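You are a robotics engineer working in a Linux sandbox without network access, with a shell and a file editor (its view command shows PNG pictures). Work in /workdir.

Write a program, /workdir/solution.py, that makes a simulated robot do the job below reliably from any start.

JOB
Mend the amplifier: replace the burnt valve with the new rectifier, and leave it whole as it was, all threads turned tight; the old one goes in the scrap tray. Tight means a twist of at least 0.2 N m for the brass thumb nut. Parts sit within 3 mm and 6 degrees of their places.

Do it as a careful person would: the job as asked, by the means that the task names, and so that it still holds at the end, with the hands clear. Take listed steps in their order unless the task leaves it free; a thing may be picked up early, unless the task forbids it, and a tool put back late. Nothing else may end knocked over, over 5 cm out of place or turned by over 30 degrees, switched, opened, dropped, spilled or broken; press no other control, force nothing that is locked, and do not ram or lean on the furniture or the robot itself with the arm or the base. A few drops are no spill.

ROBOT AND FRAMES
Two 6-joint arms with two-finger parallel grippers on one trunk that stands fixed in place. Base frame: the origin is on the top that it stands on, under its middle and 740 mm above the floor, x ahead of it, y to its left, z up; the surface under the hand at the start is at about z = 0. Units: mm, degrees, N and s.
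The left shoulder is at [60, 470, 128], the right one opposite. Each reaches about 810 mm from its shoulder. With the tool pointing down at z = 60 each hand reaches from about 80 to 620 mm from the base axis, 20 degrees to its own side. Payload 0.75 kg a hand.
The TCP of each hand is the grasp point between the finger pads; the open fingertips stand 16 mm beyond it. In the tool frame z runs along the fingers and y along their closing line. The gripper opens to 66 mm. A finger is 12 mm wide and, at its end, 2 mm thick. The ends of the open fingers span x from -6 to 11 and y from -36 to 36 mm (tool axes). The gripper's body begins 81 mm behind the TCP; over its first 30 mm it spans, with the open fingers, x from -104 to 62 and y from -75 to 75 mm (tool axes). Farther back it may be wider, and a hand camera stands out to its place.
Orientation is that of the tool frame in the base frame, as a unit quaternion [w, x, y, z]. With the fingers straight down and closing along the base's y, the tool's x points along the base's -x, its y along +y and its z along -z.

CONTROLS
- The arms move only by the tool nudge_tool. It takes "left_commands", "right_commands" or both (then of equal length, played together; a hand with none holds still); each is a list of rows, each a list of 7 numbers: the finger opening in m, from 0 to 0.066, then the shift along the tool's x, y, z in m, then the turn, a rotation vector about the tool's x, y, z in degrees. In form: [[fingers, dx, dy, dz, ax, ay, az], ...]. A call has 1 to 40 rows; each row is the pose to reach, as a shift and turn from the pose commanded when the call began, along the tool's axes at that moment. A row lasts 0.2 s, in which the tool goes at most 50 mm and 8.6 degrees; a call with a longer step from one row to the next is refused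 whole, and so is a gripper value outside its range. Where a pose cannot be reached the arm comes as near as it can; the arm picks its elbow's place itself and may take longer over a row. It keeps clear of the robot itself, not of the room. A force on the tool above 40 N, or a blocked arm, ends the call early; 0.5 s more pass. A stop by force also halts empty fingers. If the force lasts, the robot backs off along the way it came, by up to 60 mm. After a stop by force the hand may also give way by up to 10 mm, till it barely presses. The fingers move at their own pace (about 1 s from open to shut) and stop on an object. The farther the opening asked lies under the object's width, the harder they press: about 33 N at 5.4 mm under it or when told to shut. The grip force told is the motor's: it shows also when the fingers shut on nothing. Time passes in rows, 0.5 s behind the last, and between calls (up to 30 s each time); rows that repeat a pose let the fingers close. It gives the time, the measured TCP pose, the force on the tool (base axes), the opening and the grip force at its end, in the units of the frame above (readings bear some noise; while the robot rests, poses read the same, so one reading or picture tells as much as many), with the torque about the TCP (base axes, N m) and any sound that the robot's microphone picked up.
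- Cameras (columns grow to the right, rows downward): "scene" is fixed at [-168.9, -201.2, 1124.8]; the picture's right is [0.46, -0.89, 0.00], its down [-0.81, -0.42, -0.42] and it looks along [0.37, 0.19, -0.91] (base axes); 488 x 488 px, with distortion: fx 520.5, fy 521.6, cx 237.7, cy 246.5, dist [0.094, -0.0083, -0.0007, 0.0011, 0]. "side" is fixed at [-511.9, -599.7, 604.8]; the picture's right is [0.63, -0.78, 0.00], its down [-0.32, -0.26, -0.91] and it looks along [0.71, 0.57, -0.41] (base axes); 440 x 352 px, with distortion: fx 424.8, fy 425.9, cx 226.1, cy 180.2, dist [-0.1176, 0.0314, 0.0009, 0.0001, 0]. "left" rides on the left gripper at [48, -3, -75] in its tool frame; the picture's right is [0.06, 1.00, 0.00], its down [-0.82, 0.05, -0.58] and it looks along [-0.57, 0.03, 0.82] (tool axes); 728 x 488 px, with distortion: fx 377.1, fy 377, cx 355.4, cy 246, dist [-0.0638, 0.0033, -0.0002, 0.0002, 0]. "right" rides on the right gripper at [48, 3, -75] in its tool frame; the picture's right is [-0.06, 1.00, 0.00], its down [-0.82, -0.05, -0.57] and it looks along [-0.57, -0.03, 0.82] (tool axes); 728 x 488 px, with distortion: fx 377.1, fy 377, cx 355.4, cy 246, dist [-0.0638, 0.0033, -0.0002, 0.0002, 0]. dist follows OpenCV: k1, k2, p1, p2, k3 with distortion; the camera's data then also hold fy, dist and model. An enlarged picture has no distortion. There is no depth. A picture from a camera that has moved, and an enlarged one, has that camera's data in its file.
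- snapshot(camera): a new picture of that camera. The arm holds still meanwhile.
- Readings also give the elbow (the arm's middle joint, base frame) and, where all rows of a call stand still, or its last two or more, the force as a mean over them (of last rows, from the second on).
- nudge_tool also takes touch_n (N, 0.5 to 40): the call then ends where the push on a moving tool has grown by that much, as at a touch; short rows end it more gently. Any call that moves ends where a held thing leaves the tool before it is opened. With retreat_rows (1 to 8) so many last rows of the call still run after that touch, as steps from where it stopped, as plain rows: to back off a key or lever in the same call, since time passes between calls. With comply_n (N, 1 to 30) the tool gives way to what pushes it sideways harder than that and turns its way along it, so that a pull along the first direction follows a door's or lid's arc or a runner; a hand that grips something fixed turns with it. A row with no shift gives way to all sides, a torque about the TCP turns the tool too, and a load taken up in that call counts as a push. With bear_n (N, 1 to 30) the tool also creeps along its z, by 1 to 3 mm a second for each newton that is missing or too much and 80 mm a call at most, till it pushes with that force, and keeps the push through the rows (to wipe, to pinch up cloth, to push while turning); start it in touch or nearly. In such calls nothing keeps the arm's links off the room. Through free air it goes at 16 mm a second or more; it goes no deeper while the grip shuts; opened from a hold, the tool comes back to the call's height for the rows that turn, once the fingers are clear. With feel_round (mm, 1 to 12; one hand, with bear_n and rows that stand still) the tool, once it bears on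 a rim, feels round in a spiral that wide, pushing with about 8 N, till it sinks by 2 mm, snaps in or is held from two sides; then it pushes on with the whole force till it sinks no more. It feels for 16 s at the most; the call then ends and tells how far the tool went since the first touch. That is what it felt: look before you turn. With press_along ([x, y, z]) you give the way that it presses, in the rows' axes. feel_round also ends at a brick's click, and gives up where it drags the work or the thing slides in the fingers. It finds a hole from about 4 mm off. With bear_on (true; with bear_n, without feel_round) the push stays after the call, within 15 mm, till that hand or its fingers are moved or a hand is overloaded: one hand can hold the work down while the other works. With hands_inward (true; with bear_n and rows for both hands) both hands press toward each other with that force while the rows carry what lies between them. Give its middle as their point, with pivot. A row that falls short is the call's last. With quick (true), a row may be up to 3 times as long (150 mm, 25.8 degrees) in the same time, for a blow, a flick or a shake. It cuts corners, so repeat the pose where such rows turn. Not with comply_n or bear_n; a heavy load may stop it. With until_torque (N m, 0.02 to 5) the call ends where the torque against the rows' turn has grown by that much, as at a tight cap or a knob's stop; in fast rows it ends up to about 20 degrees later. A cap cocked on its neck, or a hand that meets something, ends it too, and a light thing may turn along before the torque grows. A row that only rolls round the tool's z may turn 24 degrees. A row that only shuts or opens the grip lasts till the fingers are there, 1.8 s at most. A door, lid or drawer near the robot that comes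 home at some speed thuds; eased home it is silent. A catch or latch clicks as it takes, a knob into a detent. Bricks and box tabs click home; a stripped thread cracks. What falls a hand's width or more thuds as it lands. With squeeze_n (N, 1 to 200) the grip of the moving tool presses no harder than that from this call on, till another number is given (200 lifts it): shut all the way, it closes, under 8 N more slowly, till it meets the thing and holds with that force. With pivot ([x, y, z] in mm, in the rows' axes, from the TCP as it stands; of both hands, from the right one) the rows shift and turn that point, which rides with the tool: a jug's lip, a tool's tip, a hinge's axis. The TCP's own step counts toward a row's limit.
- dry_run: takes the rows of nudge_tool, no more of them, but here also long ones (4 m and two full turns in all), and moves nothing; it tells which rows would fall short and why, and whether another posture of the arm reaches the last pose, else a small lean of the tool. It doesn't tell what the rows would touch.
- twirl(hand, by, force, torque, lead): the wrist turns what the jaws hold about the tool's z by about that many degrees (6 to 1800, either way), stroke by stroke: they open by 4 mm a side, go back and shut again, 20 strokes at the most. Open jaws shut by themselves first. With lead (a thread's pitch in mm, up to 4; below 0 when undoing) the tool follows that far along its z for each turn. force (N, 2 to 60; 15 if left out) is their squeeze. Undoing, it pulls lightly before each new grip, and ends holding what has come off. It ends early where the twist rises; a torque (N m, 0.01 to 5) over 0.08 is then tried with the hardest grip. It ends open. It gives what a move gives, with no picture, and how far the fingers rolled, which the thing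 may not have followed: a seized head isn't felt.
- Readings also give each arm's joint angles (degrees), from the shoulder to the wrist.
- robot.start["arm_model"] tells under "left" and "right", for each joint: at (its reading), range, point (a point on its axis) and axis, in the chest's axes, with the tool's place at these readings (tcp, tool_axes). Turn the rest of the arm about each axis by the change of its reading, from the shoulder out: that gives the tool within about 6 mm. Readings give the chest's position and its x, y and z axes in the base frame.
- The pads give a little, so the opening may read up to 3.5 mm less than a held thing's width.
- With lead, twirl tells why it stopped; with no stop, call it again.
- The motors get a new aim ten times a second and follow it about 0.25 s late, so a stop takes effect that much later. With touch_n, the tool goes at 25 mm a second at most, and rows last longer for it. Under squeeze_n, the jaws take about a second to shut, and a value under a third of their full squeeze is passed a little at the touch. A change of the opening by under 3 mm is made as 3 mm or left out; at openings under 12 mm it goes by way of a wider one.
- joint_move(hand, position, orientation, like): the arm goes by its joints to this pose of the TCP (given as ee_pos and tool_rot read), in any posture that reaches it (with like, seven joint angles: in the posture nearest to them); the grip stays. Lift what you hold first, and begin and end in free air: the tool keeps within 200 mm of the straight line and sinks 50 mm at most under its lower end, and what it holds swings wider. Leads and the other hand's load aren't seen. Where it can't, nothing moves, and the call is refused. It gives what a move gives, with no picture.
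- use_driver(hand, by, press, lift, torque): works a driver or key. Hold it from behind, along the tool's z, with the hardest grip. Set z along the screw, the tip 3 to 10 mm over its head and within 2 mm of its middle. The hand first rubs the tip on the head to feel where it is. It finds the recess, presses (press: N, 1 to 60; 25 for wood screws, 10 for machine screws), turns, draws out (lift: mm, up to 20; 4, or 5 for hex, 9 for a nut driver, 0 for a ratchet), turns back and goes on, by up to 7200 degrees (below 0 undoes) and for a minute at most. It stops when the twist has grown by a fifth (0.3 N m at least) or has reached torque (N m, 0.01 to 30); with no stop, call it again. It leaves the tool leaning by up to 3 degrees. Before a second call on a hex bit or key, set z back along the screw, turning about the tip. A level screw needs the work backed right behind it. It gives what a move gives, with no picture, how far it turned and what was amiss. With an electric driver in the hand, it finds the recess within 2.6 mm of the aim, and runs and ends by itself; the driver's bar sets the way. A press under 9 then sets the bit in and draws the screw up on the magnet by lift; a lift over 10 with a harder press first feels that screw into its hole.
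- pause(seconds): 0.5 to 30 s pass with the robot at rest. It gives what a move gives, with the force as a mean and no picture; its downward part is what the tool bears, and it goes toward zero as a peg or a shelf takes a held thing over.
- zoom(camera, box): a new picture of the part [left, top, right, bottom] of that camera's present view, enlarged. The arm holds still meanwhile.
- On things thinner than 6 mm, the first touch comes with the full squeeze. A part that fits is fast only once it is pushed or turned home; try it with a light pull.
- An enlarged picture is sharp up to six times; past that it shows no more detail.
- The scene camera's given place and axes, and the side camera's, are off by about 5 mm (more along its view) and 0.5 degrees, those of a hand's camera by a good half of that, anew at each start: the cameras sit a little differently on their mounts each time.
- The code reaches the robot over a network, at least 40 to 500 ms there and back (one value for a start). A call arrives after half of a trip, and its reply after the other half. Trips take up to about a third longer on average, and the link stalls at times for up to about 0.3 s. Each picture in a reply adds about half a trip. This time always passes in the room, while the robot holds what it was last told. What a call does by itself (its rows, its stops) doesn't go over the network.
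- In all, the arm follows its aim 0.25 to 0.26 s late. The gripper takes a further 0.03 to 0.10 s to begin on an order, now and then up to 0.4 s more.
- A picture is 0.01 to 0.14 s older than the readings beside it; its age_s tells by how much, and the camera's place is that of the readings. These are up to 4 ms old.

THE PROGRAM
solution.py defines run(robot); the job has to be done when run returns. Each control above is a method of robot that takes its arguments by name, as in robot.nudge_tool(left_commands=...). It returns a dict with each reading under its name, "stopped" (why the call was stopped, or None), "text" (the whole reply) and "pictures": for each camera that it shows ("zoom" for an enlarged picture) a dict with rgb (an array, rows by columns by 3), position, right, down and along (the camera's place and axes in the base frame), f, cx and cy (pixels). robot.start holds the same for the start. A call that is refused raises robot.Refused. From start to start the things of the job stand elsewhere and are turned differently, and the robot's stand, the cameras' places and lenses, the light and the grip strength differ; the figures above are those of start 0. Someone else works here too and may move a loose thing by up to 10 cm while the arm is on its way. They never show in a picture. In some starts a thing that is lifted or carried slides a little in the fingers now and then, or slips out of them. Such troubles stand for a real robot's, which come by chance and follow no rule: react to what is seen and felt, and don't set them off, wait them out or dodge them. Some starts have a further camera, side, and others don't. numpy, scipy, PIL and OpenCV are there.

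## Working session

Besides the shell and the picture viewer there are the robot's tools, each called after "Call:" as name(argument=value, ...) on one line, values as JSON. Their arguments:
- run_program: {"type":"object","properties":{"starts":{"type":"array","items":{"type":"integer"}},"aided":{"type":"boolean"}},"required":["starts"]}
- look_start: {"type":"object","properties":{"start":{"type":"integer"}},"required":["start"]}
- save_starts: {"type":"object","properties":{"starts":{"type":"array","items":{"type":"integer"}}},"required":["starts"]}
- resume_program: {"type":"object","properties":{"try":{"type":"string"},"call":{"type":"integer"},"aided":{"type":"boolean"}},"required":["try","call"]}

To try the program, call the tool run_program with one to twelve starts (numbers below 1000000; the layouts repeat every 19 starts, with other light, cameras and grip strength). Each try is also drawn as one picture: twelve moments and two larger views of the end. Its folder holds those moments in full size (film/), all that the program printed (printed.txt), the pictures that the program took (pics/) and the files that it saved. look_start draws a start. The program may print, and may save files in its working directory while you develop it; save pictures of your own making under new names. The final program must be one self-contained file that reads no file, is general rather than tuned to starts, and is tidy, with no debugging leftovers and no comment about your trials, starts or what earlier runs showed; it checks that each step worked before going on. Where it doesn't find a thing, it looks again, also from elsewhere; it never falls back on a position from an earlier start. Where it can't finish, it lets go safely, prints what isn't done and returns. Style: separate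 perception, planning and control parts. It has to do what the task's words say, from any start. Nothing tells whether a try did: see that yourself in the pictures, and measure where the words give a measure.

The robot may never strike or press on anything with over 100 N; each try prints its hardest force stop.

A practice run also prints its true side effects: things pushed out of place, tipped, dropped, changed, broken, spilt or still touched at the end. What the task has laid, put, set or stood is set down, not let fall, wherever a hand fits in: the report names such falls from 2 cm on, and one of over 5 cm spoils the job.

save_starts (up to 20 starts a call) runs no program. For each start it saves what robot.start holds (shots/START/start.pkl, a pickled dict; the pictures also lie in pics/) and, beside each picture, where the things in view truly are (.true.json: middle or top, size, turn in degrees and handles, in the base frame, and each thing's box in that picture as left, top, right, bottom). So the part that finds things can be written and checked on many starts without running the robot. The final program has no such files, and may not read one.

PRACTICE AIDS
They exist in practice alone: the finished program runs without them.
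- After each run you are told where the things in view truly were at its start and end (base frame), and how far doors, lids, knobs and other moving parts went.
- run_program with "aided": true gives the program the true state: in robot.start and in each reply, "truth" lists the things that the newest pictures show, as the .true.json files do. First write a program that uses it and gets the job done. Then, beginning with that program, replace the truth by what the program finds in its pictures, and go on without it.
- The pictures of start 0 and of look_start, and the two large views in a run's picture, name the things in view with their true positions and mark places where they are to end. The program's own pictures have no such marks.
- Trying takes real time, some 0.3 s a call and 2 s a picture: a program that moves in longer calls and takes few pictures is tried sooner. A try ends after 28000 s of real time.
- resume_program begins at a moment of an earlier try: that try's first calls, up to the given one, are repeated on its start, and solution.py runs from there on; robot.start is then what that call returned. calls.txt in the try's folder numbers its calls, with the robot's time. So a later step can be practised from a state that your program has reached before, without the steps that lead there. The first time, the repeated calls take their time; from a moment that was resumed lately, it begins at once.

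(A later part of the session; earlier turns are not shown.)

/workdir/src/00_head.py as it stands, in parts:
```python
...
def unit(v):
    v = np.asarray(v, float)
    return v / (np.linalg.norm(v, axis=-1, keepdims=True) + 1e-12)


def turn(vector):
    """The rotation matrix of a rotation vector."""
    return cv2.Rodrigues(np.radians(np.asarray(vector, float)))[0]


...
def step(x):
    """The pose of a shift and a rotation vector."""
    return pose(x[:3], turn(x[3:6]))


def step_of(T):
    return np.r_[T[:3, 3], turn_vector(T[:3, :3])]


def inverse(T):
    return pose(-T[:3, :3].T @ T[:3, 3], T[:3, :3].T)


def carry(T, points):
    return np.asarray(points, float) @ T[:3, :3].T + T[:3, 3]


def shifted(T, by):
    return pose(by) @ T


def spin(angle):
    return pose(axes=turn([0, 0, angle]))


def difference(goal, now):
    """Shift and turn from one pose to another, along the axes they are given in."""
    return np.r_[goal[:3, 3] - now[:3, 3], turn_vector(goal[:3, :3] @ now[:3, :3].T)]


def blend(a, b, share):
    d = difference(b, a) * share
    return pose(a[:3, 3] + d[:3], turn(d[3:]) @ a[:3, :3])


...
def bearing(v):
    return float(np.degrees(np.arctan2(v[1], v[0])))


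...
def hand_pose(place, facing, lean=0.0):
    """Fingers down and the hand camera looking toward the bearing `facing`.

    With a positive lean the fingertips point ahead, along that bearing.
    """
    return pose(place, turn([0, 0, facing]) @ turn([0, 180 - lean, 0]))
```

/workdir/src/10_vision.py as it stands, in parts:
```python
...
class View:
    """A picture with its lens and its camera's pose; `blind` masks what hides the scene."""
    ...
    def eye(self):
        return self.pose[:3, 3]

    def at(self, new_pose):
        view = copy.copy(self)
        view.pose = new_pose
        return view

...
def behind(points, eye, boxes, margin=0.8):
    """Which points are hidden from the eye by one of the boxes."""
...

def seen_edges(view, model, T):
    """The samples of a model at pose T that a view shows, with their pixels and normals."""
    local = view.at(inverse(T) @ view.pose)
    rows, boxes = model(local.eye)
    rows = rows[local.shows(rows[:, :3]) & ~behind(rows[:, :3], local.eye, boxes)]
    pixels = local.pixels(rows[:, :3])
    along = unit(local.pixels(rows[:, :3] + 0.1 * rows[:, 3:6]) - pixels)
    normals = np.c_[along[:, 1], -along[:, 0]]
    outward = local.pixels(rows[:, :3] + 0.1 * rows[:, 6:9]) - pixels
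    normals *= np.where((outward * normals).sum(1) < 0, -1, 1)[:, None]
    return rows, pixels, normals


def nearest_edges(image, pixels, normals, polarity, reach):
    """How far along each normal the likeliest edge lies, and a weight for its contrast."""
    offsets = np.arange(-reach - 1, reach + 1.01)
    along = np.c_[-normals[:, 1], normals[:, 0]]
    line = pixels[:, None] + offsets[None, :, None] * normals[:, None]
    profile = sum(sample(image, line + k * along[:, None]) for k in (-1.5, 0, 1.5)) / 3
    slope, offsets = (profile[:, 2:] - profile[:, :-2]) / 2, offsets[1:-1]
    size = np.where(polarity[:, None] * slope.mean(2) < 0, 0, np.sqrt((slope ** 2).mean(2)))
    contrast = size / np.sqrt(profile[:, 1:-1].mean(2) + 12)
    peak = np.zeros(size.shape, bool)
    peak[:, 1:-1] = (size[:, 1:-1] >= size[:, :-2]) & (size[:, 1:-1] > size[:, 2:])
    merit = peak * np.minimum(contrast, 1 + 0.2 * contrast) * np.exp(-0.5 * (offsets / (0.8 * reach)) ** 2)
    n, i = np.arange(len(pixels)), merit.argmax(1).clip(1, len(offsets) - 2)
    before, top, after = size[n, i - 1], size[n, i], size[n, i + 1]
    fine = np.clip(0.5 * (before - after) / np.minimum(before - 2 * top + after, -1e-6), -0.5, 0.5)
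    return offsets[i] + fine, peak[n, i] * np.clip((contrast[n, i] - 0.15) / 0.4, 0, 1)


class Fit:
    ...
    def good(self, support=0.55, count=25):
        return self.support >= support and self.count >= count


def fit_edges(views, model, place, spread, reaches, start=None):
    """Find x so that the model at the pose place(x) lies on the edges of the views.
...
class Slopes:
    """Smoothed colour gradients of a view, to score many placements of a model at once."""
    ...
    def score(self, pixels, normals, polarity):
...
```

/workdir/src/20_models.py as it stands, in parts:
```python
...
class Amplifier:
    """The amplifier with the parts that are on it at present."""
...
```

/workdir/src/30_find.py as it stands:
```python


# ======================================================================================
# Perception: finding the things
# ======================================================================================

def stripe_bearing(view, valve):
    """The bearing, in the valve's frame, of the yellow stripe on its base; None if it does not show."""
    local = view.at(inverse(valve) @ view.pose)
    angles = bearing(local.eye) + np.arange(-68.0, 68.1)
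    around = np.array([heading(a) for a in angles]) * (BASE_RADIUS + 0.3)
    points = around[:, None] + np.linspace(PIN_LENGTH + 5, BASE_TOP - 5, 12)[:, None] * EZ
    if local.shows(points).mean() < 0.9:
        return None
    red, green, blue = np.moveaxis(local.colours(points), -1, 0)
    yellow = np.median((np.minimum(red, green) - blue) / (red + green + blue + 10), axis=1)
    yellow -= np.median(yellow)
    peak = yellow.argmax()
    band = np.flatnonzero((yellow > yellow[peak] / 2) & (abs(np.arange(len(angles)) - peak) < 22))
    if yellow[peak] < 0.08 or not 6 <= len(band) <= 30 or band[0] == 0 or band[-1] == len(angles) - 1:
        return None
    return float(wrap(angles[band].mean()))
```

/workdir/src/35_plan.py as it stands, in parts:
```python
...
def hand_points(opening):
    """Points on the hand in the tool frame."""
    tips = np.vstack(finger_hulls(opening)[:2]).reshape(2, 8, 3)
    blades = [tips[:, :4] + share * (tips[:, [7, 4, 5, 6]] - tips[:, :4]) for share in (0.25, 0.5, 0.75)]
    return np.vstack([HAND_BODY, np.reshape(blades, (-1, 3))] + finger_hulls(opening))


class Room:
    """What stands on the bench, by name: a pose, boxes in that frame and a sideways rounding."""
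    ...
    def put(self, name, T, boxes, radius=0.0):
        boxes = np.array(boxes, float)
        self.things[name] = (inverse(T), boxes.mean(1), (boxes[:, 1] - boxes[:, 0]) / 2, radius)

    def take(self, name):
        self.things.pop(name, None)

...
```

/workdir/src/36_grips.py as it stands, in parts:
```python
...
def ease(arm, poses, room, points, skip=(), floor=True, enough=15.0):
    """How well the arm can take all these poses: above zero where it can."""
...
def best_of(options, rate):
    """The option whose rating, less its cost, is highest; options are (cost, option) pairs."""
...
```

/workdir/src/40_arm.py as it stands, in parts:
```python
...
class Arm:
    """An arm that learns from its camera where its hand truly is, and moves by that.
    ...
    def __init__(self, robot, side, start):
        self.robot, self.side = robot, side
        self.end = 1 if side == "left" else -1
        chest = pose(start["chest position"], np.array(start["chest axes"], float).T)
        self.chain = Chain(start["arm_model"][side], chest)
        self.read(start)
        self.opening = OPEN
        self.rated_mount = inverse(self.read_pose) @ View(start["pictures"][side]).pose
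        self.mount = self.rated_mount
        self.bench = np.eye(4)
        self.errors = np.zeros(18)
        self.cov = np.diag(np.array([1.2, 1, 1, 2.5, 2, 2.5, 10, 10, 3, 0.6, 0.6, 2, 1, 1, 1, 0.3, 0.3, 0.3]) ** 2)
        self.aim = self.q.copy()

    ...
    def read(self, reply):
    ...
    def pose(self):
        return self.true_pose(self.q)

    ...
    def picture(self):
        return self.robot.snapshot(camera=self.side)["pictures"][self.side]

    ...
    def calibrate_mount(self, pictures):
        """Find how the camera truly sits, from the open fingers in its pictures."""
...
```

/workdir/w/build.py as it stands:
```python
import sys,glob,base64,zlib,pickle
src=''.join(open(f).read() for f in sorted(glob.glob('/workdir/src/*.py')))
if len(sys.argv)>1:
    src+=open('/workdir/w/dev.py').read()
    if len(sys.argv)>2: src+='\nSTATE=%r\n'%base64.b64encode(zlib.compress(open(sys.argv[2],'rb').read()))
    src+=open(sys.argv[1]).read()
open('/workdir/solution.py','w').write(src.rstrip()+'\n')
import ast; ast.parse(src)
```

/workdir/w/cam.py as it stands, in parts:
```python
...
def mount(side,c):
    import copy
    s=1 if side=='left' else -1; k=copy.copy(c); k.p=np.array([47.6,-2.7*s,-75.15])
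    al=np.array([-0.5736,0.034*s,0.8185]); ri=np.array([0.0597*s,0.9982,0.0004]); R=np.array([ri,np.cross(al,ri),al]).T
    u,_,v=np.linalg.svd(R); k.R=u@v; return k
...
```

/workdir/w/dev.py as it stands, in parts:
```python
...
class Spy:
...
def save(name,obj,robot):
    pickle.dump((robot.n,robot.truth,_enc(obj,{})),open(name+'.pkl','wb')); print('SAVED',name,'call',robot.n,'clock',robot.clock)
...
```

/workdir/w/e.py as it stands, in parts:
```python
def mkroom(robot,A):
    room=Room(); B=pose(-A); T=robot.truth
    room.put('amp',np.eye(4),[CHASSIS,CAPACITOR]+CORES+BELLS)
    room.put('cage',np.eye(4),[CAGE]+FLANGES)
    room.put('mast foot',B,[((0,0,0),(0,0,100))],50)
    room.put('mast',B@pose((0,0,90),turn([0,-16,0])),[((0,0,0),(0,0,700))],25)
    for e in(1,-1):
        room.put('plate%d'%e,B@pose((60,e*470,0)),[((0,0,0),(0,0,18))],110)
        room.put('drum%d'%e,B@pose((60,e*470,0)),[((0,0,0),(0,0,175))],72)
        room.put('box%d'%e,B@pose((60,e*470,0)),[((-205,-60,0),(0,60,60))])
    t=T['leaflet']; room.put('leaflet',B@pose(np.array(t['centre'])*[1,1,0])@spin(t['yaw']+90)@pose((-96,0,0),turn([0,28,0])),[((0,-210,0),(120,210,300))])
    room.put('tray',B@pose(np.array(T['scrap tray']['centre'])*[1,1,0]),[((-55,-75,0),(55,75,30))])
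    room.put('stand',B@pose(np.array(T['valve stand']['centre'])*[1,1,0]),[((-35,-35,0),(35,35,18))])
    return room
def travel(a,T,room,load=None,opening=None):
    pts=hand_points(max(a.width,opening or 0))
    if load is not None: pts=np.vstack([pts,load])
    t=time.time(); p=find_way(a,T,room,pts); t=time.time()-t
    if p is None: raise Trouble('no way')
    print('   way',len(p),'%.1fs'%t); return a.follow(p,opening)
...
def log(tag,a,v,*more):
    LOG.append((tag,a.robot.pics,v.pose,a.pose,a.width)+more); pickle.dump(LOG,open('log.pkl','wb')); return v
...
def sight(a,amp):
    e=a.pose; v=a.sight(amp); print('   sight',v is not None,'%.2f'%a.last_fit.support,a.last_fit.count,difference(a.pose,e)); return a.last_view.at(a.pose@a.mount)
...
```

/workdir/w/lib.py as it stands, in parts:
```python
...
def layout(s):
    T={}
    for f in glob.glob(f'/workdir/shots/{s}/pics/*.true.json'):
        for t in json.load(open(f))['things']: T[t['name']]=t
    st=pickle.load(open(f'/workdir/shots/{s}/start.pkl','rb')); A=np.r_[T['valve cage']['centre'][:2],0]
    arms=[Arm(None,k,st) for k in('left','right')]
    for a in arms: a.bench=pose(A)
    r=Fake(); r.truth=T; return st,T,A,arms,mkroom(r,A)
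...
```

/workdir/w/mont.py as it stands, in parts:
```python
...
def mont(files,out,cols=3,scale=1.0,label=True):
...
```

```bash
cd /workdir; cp runs/021_start0/s16.pkl w/; head -50 runs/021_start0/printed.txt | cut -c1-150; grep -ri "twist\|tight" runs/021_start0/*.txt | head; ls runs/021_start0
```

```text
521 start roll -36.68 face 105.0 Tz -0.06 31.3 0.0  ['2.53 times; it has an f, cx and cy of its own']
522 stroke roll -7.39 face 75.8 Tz 0.07 24.4 31.9  
523 start roll -36.19 face 104.6 Tz -0.14 31.3 0.0  
524 stroke roll -7.50 face 75.8 Tz 0.10 23.2 19.7  
525 start roll -36.17 face 104.5 Tz -0.10 31.0 0.1  
526 stroke roll -7.40 face 75.7 Tz 0.08 23.5 25.7  
527 start roll -36.60 face 104.9 Tz -0.05 30.7 0.0  
528 stroke roll -7.70 face 76.0 Tz 0.13 24.4 31.9  
529 start roll -36.70 face 105.0 Tz -0.07 31.3 0.1  
530 stroke roll -7.71 face 76.0 Tz 0.08 22.9 19.7  
531 start roll -36.60 face 105.0 Tz -0.04 31.0 0.1  
532 stroke roll -7.11 face 75.5 Tz 0.16 23.8 31.9  
533 start roll -36.28 face 104.7 Tz -0.05 30.7 0.1  
534 stroke roll -7.39 face 75.7 Tz 0.07 24.4 32.4  
535 start roll -36.50 face 104.9 Tz -0.10 31.3 0.0  
536 stroke roll -7.10 face 75.4 Tz 0.06 22.9 19.8  
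537 start roll -36.28 face 104.7 Tz -0.14 31.0 0.1  
538 stroke roll -7.29 face 75.6 Tz 0.14 23.8 32.1  
539 start roll -36.58 face 104.9 Tz -0.05 30.7 0.1  
540 stroke roll -7.60 face 75.9 Tz 0.13 24.4 32.1  
541 start roll -36.58 face 104.9 Tz -0.03 31.3 0.2  
542 stroke roll -7.40 face 75.8 Tz 0.09 22.9 20.8  
543 start roll -36.49 face 104.9 Tz -0.06 31.0 0.1  
544 stroke roll -7.41 face 75.7 Tz 0.09 23.8 32.1  
545 start roll -36.50 face 104.8 Tz -0.05 30.7 0.1  
546 stroke roll -7.50 face 75.8 Tz 0.13 23.8 31.7  
547 start roll -36.50 face 104.9 Tz -0.10 31.0 0.0  
548 stroke roll -7.39 face 75.8 Tz 0.13 22.9 19.7  
549 start roll -36.61 face 105.0 Tz -0.08 31.0 0.1  
550 stroke roll -7.89 face 76.2 Tz 0.17 24.1 31.7  
551 start roll -36.29 face 104.6 Tz -0.04 31.0 0.1  
552 stroke roll -7.21 face 75.5 Tz 0.05 23.8 31.7  
553 start roll -36.69 face 105.1 Tz -0.03 30.7 0.0  
554 stroke roll -7.78 face 76.0 Tz 0.10 22.9 20.0  
555 start roll -36.20 face 104.6 Tz -0.07 31.0 0.1  
556 stroke roll -7.39 face 75.8 Tz 0.15 24.1 32.6  
557 start roll -36.32 face 104.7 Tz -0.09 31.0 0.0  
558 stroke roll -15.57 face 84.0 Tz -0.16 22.9 19.4 stopped in row 6 (right hand): the torque grew by the amount asked; the commanded pose is now the 
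([165.0, -152.0, 59.0], -70.0, 0, [53.0, 66.0])
SAVED s16 call 559 clock 1191.5
564 regrip roll -35.89 face 104.5 Tz -0.13 24.1 32.8  
565 step roll -35.19 face 103.6 Tz 0.18 24.1 33.2  
566 step roll -33.20 face 101.6 Tz 0.25 23.8 33.2  
567 step roll -31.28 face 99.7 Tz 0.15 23.5 33.2  
568 step roll -28.72 face 97.2 Tz 0.21 23.2 33.1  
569 step roll -27.00 face 95.5 Tz 0.13 23.2 32.7  
570 step roll -24.81 face 93.4 Tz 0.26 22.9 32.8  
571 step roll -22.90 face 91.5 Tz 0.29 22.9 32.4  
572 step roll -21.09 face 89.7 Tz 0.25 22.9 32.4  
573 step roll -18.60 face 87.4 Tz 0.31 22.9 32.7  
calls.txt
film
film.png
pics
printed.txt
s16.pkl
solution.py
```

```bash
cd /workdir
python3 - <<'E'
p='src/10_vision.py'; s=open(p).read()
s+='''

def search_places(views, model, middle, span, yaws, spacing):
    """Poses of a model on the level of `middle` that suit the views, the likeliest first."""
    ticks = [np.arange(-half, half + 0.01, spacing) for half in span]
    shifts = np.stack(np.meshgrid(*ticks, [0.0], indexing="ij"), -1).reshape(-1, 3) + middle
    cells = np.round((shifts - middle) / 160).astype(int) @ [1, 100, 0]
    scores = np.zeros((len(yaws), len(shifts)))
    for view in views:
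        slopes = Slopes(view, np.clip(0.6 * spacing * view.focal[0] / np.linalg.norm(view.eye - middle), 1, 8))
        for (i, yaw), cell in itertools.product(enumerate(yaws), np.unique(cells)):
            near = shifts[cells == cell]
            rows, boxes = model(carry(inverse(pose(near.mean(0)) @ spin(yaw)), view.eye))
            rows = rows[~behind(rows[:, :3], carry(inverse(pose(near.mean(0)) @ spin(yaw)), view.eye), boxes)]
            rows = rows[::len(rows) // 120 + 1]
            normals = edge_normals(view.at(inverse(pose(near.mean(0)) @ spin(yaw)) @ view.pose), rows)[1]
            points = carry(spin(yaw), rows[:, :3]) + near[:, None]
            scores[i, cells == cell] += slopes.score(view.pixels(points), normals, rows[:, 9])
    while scores.max() > 0:
        i, j = np.unravel_index(scores.argmax(), scores.shape)
        yield pose(shifts[j]) @ spin(yaws[i])
        scores[np.ix_(abs(yaws - yaws[i]) < 15, np.linalg.norm(shifts - shifts[j], axis=1) < 4 * spacing)] = 0
'''
s=s.replace('''def seen_edges(view, model, T):''','''def edge_normals(view, rows):
    """The pixels of edge samples, and their outward normals in the picture."""
    pixels = view.pixels(rows[:, :3])
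    along = unit(view.pixels(rows[:, :3] + 0.1 * rows[:, 3:6]) - pixels)
    normals = np.c_[along[:, 1], -along[:, 0]]
    outward = view.pixels(rows[:, :3] + 0.1 * rows[:, 6:9]) - pixels
    return pixels, normals * np.where((outward * normals).sum(1) < 0, -1, 1)[:, None]


def seen_edges(view, model, T):''')
a=s.index("    pixels = local.pixels(rows[:, :3])\n"); b=s.index("def nearest_edges")
s=s[:a]+"    return (rows,) + edge_normals(local, rows)\n\n\n"+s[b:]
s=s.replace('''            near = shifts[cells == cell]
            rows, boxes = model(carry(inverse(pose(near.mean(0)) @ spin(yaw)), view.eye))
            rows = rows[~behind(rows[:, :3], carry(inverse(pose(near.mean(0)) @ spin(yaw)), view.eye), boxes)]
            rows = rows[::len(rows) // 120 + 1]
            normals = edge_normals(view.at(inverse(pose(near.mean(0)) @ spin(yaw)) @ view.pose), rows)[1]
''','''            near = shifts[cells == cell]
            local = view.at(inverse(pose(near.mean(0)) @ spin(yaw)) @ view.pose)
            rows, boxes = model(local.eye)
            rows = rows[~behind(rows[:, :3], local.eye, boxes)]
            rows = rows[::len(rows) // 120 + 1]
            normals = edge_normals(local, rows)[1]
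''')
open(p,'w').write(s)
E
cat > w/t.py <<'E'
exec(open('/workdir/w/lib.py').read())
ims=[]
for s in range(19):
    st,T,A,arms,room=layout(s); amp=Amplifier(); out=[]
    for cam in('scene','side'):
        v=View(st['pictures'][cam]); t=time.time(); r=[]
        for P in itertools.islice(search_places([v],amp,np.array([200.,0,0]),(200,240),np.arange(-30,31,5.),8),4):
            f=fit_edges([v],amp,lambda x:P@step(x),[15,15,4,.5,.5,4],(6,4,3,2)); Q=P@step(f.x); r.append((round(f.support,2),f.count,(Q[:3,3]-A).round(),round(bearing(Q[:3,0]))))
        r.sort(key=lambda k:-k[1]); out.append('%s %s | %s %.1fs'%(cam,r[0],r[1][:2],time.time()-t))
    print(s,*out,arms[0].place+A,arms[1].place+A)
    ims.append(cv2.resize(st['pictures']['scene']['rgb'][:,:,::-1],(300,300)))
mont(ims,'w/a.png',7,0.9)
E
python3 w/t.py
```

```text
0 scene (0.9, 596, array([1., 0., 0.]), 0) | (0.44, 283) 3.1s side (0.86, 478, array([-3., -2., -2.]), 0) | (0.46, 256) 2.8s [300.   471.31 323.6 ] [ 288.51 -303.89  359.69]
1 scene (0.93, 617, array([ 15., -15.,   8.]), 0) | (0.47, 318) 2.9s side (0.92, 498, array([ 2.,  1., -2.]), 0) | (0.52, 286) 2.8s [301.89 185.11 304.59] [275.3  -85.42 303.5 ]
2 scene (0.9, 604, array([-7., -4., -2.]), 1) | (0.41, 274) 2.9s side (0.87, 487, array([-2., -4., -0.]), 0) | (0.5, 280) 2.9s [276.3   85.11 303.3 ] [ 305.7 -176.8  304.7]
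3 scene (0.88, 513, array([ 5.,  4., -2.]), 0) | (0.46, 272) 2.9s side (0.85, 467, array([-3., -2., -2.]), 0) | (0.84, 464) 2.8s [287.69 207.31 304.99] [282.5  -56.89 303.4 ]
4 scene (0.9, 562, array([-16.,   0.,   4.]), 0) | (0.42, 275) 2.9s side (0.88, 482, array([-2.,  7.,  1.]), 0) | (0.53, 289) 2.8s [300.39 469.01 334.8 ] [ 278.3  -313.3   340.18]
5 scene (0.73, 485, array([ -2., -13.,   8.]), 0) | (0.44, 295) 3.1s side (0.97, 526, array([4., 2., 3.]), 0) | (0.54, 295) 3.2s [259.49 128.71 304.2 ] [281.7 -59.1 303.4]
6 scene (0.85, 574, array([-5., -1., -2.]), 0) | (0.42, 284) 2.8s side (0.89, 462, array([11.,  0.,  3.]), 0) | (0.44, 239) 2.8s [292.21 200.5  304.8 ] [277.31 -78.   303.11]
7 scene (0.92, 617, array([-2., -1., -2.]), 0) | (0.31, 205) 2.9s side (0.91, 477, array([ 6., -7.,  6.]), -1) | (0.57, 296) 2.8s [308.1  175.31 333.1 ] [272.9  -97.39 303.41]
8 scene (0.94, 633, array([10., -6.,  5.]), 0) | (0.51, 342) 2.8s side (0.8, 448, array([ 2.,  3., -6.]), 0) | (0.43, 243) 2.8s [298.2  191.79 335.9 ] [284.   -53.31 298.5 ]
9 scene (0.91, 616, array([-5.,  4.,  7.]), 0) | (0.32, 214) 2.8s side (0.76, 449, array([7., 2., 0.]), 0) | (0.36, 208) 2.8s [294.21 197.19 304.8 ] [279.51 -69.9  303.11]
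10 scene (0.89, 553, array([-2., -9.,  6.]), 0) | (0.46, 286) 2.8s side (0.84, 565, array([-4., -3.,  5.]), 0) | (0.44, 296) 2.9s [283.79 212.   304.89] [ 300.3  -470.09  323.89]
11 scene (0.77, 449, array([17., -3.,  0.]), 1) | (0.32, 189) 2.9s side (0.84, 474, array([ 6., -3.,  5.]), 0) | (0.45, 255) 2.7s [300.09 189.01 304.39] [ 300.39 -470.18  323.99]
12 scene (0.84, 565, array([ 2.,  4., 11.]), 0) | (0.42, 286) 2.9s side (0.85, 473, array([-2.,  1.,  1.]), 0) | (0.48, 267) 2.7s [297.41 192.89 304.41] [273.8 -90.2 303.1]
13 scene (0.93, 618, array([12.,  2.,  3.]), 0) | (0.41, 260) 2.9s side (0.87, 485, array([-1., -2., -4.]), 0) | (0.49, 275) 2.9s [284.   211.89 304.7 ] [274.9  -84.01 303.5 ]
14 scene (0.86, 562, array([-3.,  3., -5.]), 0) | (0.45, 294) 2.9s side (0.87, 473, array([ 4., -4., -3.]), 0) | (0.87, 470) 2.7s [396.69 469.9  299.79] [ 302.8  -183.51  304.5 ]
15 scene (0.93, 617, array([ 1., -2.,  3.]), 1) | (0.45, 305) 2.7s side (0.79, 441, array([-1., -1., -2.]), 0) | (0.49, 274) 2.7s [312.5 166.8 304.4] [278.   -76.31 303.7 ]
16 scene (0.93, 615, array([ 4., -1.,  5.]), 0) | (0.35, 223) 2.8s side (0.79, 445, array([-1., -2., -3.]), 0) | (0.78, 439) 2.7s [277.9  220.42 304.69] [ 300.21 -470.3   323.99]
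17 scene (0.9, 500, array([-1., -7., 10.]), 0) | (0.44, 245) 3.0s side (0.92, 635, array([ 2., -2., -1.]), 0) | (0.47, 325) 3.5s [288.49 205.61 305.2 ] [ 300.59 -469.4   324.29]
18 scene (0.94, 631, array([-0.,  0.,  4.]), 0) | (0.45, 291) 3.3s side (0.89, 459, array([ 1., -5., -7.]), 0) | (0.87, 454) 3.0s [305.19 180.01 304.2 ] [ 300.41 -470.41  324.01]
```

View /workdir/w/a.png

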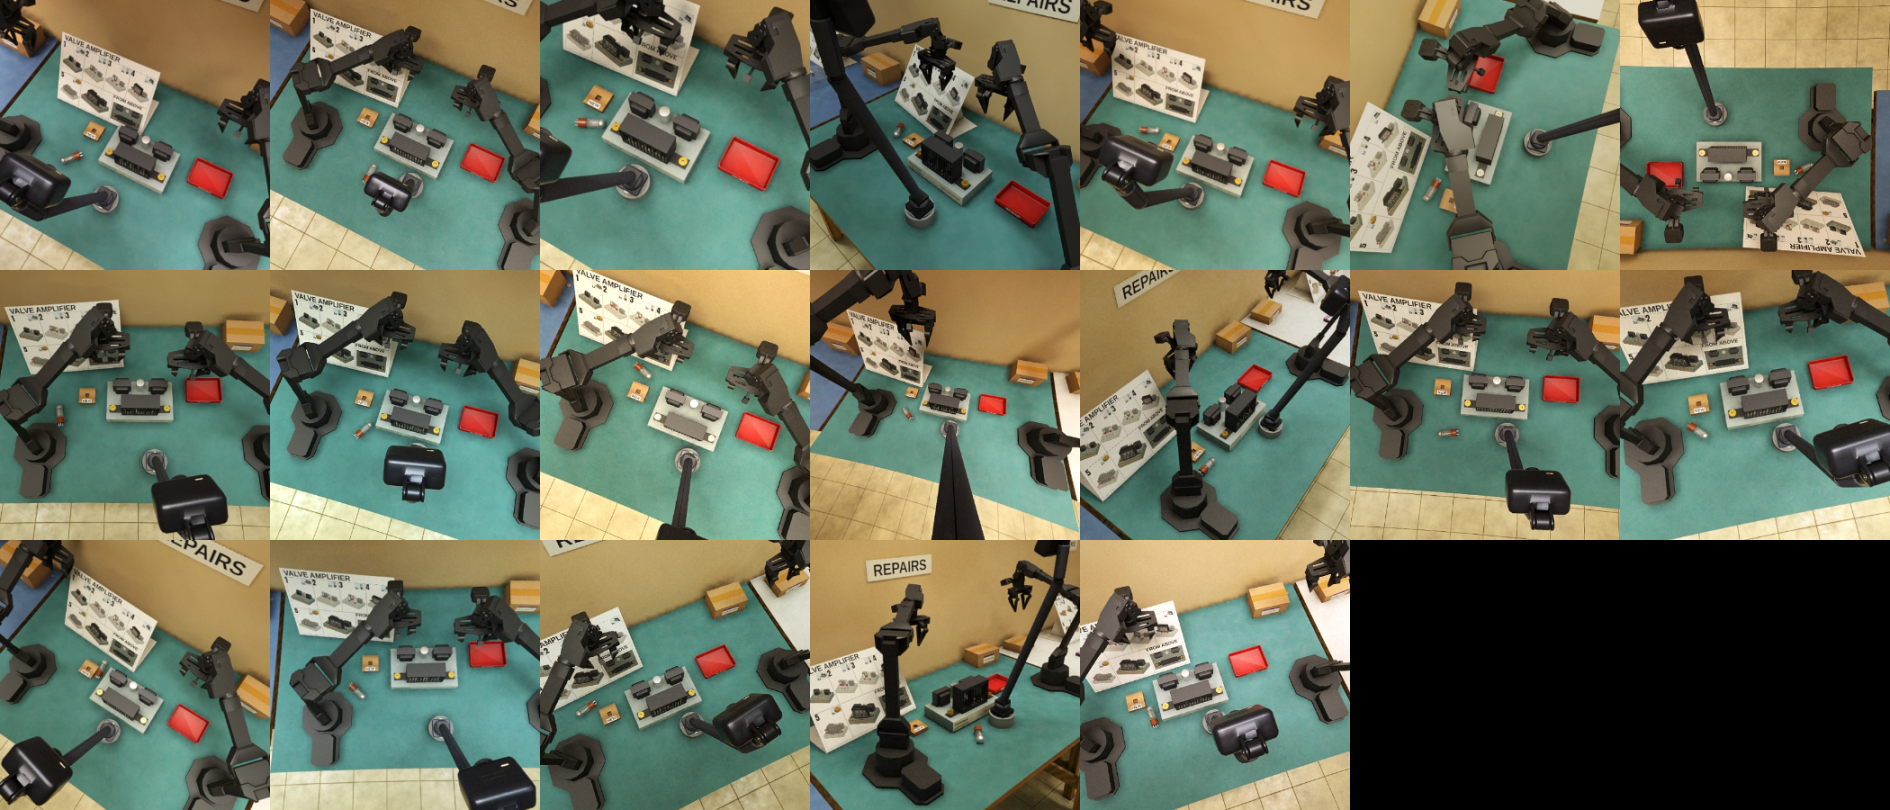

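```bash
cd /workdir; cat >> src/30_find.py <<'E'


def find_amplifier(views):
    """The bench frame in the base frame, as fixed cameras show it; None if they do not."""
    amplifier, found = Amplifier(), []
    for view in views:
        guesses = search_places([view], amplifier, np.array([220.0, 0, 0]), (200, 240), np.arange(-40.0, 41, 5), 8)
        for guess in itertools.islice(guesses, 4):
            fit = fit_edges([view], amplifier, lambda x: guess @ step(x), [15, 15, 3, 0.5, 0.5, 4], (6, 4, 3, 2))
            if fit.good(0.62, 200):
                found.append(step_of(guess @ step(fit.x)))
                break
    if not found:
        return None
    return step(np.mean(found, 0) * [1, 1, 0, 0, 0, 1])
E
cat >> src/36_grips.py <<'E'


def look_poses(arm, point, distance, facing=None):
    """Hand poses whose camera has the point at that distance, clear of the fingers in its picture."""
    facing = bearing(point - arm.shoulder) if facing is None else facing
    target = arm.mount[:3, 3] + distance * unit([-0.3, 0, 1])
    for swing, lean in itertools.product((0, 30, -30, 60, -60, 90, -90, 135, -135), (0, 12, -12, 25, 40)):
        T = hand_pose((0, 0, 0), facing + swing, lean)
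        yield abs(swing) / 300 + abs(lean) / 100, shifted(T, point - carry(T, target))


def robot_room(arms):
    """A room that holds the robot's own fixed parts."""
    room = Room()
    for arm in arms:
        base = arm.base(arm.errors)
        foot = base @ pose(carry(arm.chain.chest, arm.chain.points[0]) * [1, 1, 0])
        room.put(arm.side + " plate", foot, [((0, 0, 0), (0, 0, 18))], 110)
        room.put(arm.side + " drum", foot, [((0, 0, 0), (0, 0, 175))], 72)
        room.put(arm.side + " box", foot, [((-205, -60, 0), (0, 60, 60))])
    middle = blend(*[arm.base(arm.errors) for arm in arms], 0.5)
    room.put("mast foot", middle, [((0, 0, 0), (0, 0, 100))], 50)
    room.put("mast", middle @ pose((0, 0, 90), turn([0, -16, 0])), [((0, 0, 0), (0, 0, 700))], 25)
    return room
E
sed -i 's/2.5, 10, 10, 3, 0.6/2.5, 12, 12, 3, 0.6/' src/40_arm.py
cat w/steps.py > w/e.py; cat >> w/e.py <<'E'
def run(robot):
    t0=time.time(); robot=Spy(robot); pics=robot.start['pictures']
    B=find_amplifier([View(pics[k]) for k in('scene','side') if k in pics]); amp=Amplifier()
    arms=L,R=[Arm(robot,s,robot.start) for s in('left','right')]
    for a in arms: a.bench=B
    room=robot_room(arms); room.put('unknown',np.eye(4),[((-60,-600,0),(400,700,265))])
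    for a in arms:
        travel(a,inverse(B)@hand_pose([230,440*a.end,350],0),room)
    room.take('unknown'); room.put('unknown',np.eye(4),[((150,-50,0),(400,700,280)),((-60,-400,0),(150,400,160))])
    P=hand_points(66)
    def look(a,p,d,facing=None):
        T=best_of(look_poses(a,np.array(p,float),d,facing),lambda T:ease(a,[T],room,P,enough=40)); travel(a,T,room)
    for a in arms:
        e=a.end; look(a,[30,60*e,60],330); p=a.picture(); m=a.mount
        print('mount',a.calibrate_mount([pics[a.side],p]),step_of(inverse(m)@a.mount)); a.last_view=a.view(p)
        E=a.pose; v=a.sight(amp,a.last_view); print('first',v is not None,'%.2f'%a.last_fit.support,a.last_fit.count,difference(a.pose,E)); log('amp',a,a.last_view.at(a.pose@a.mount))
        for p,d,f in([([-100,130,0],380,None),([-60,320,0],380,-90),([120,230,0],380,-20),([130,330,0],380,20)] if e>0 else [([100,-280,0],380,20),([-120,-200,0],380,None)]):
            look(a,p,d,f); log('sweep',a,sight(a,amp))
        travel(a,inverse(B)@hand_pose([230,440*a.end,350],0),room)
    save('s',(amp,arms,room),robot); print('real',time.time()-t0,'end',time.time())
E
python3 w/build.py w/e.py
```

```text
(no output)
```

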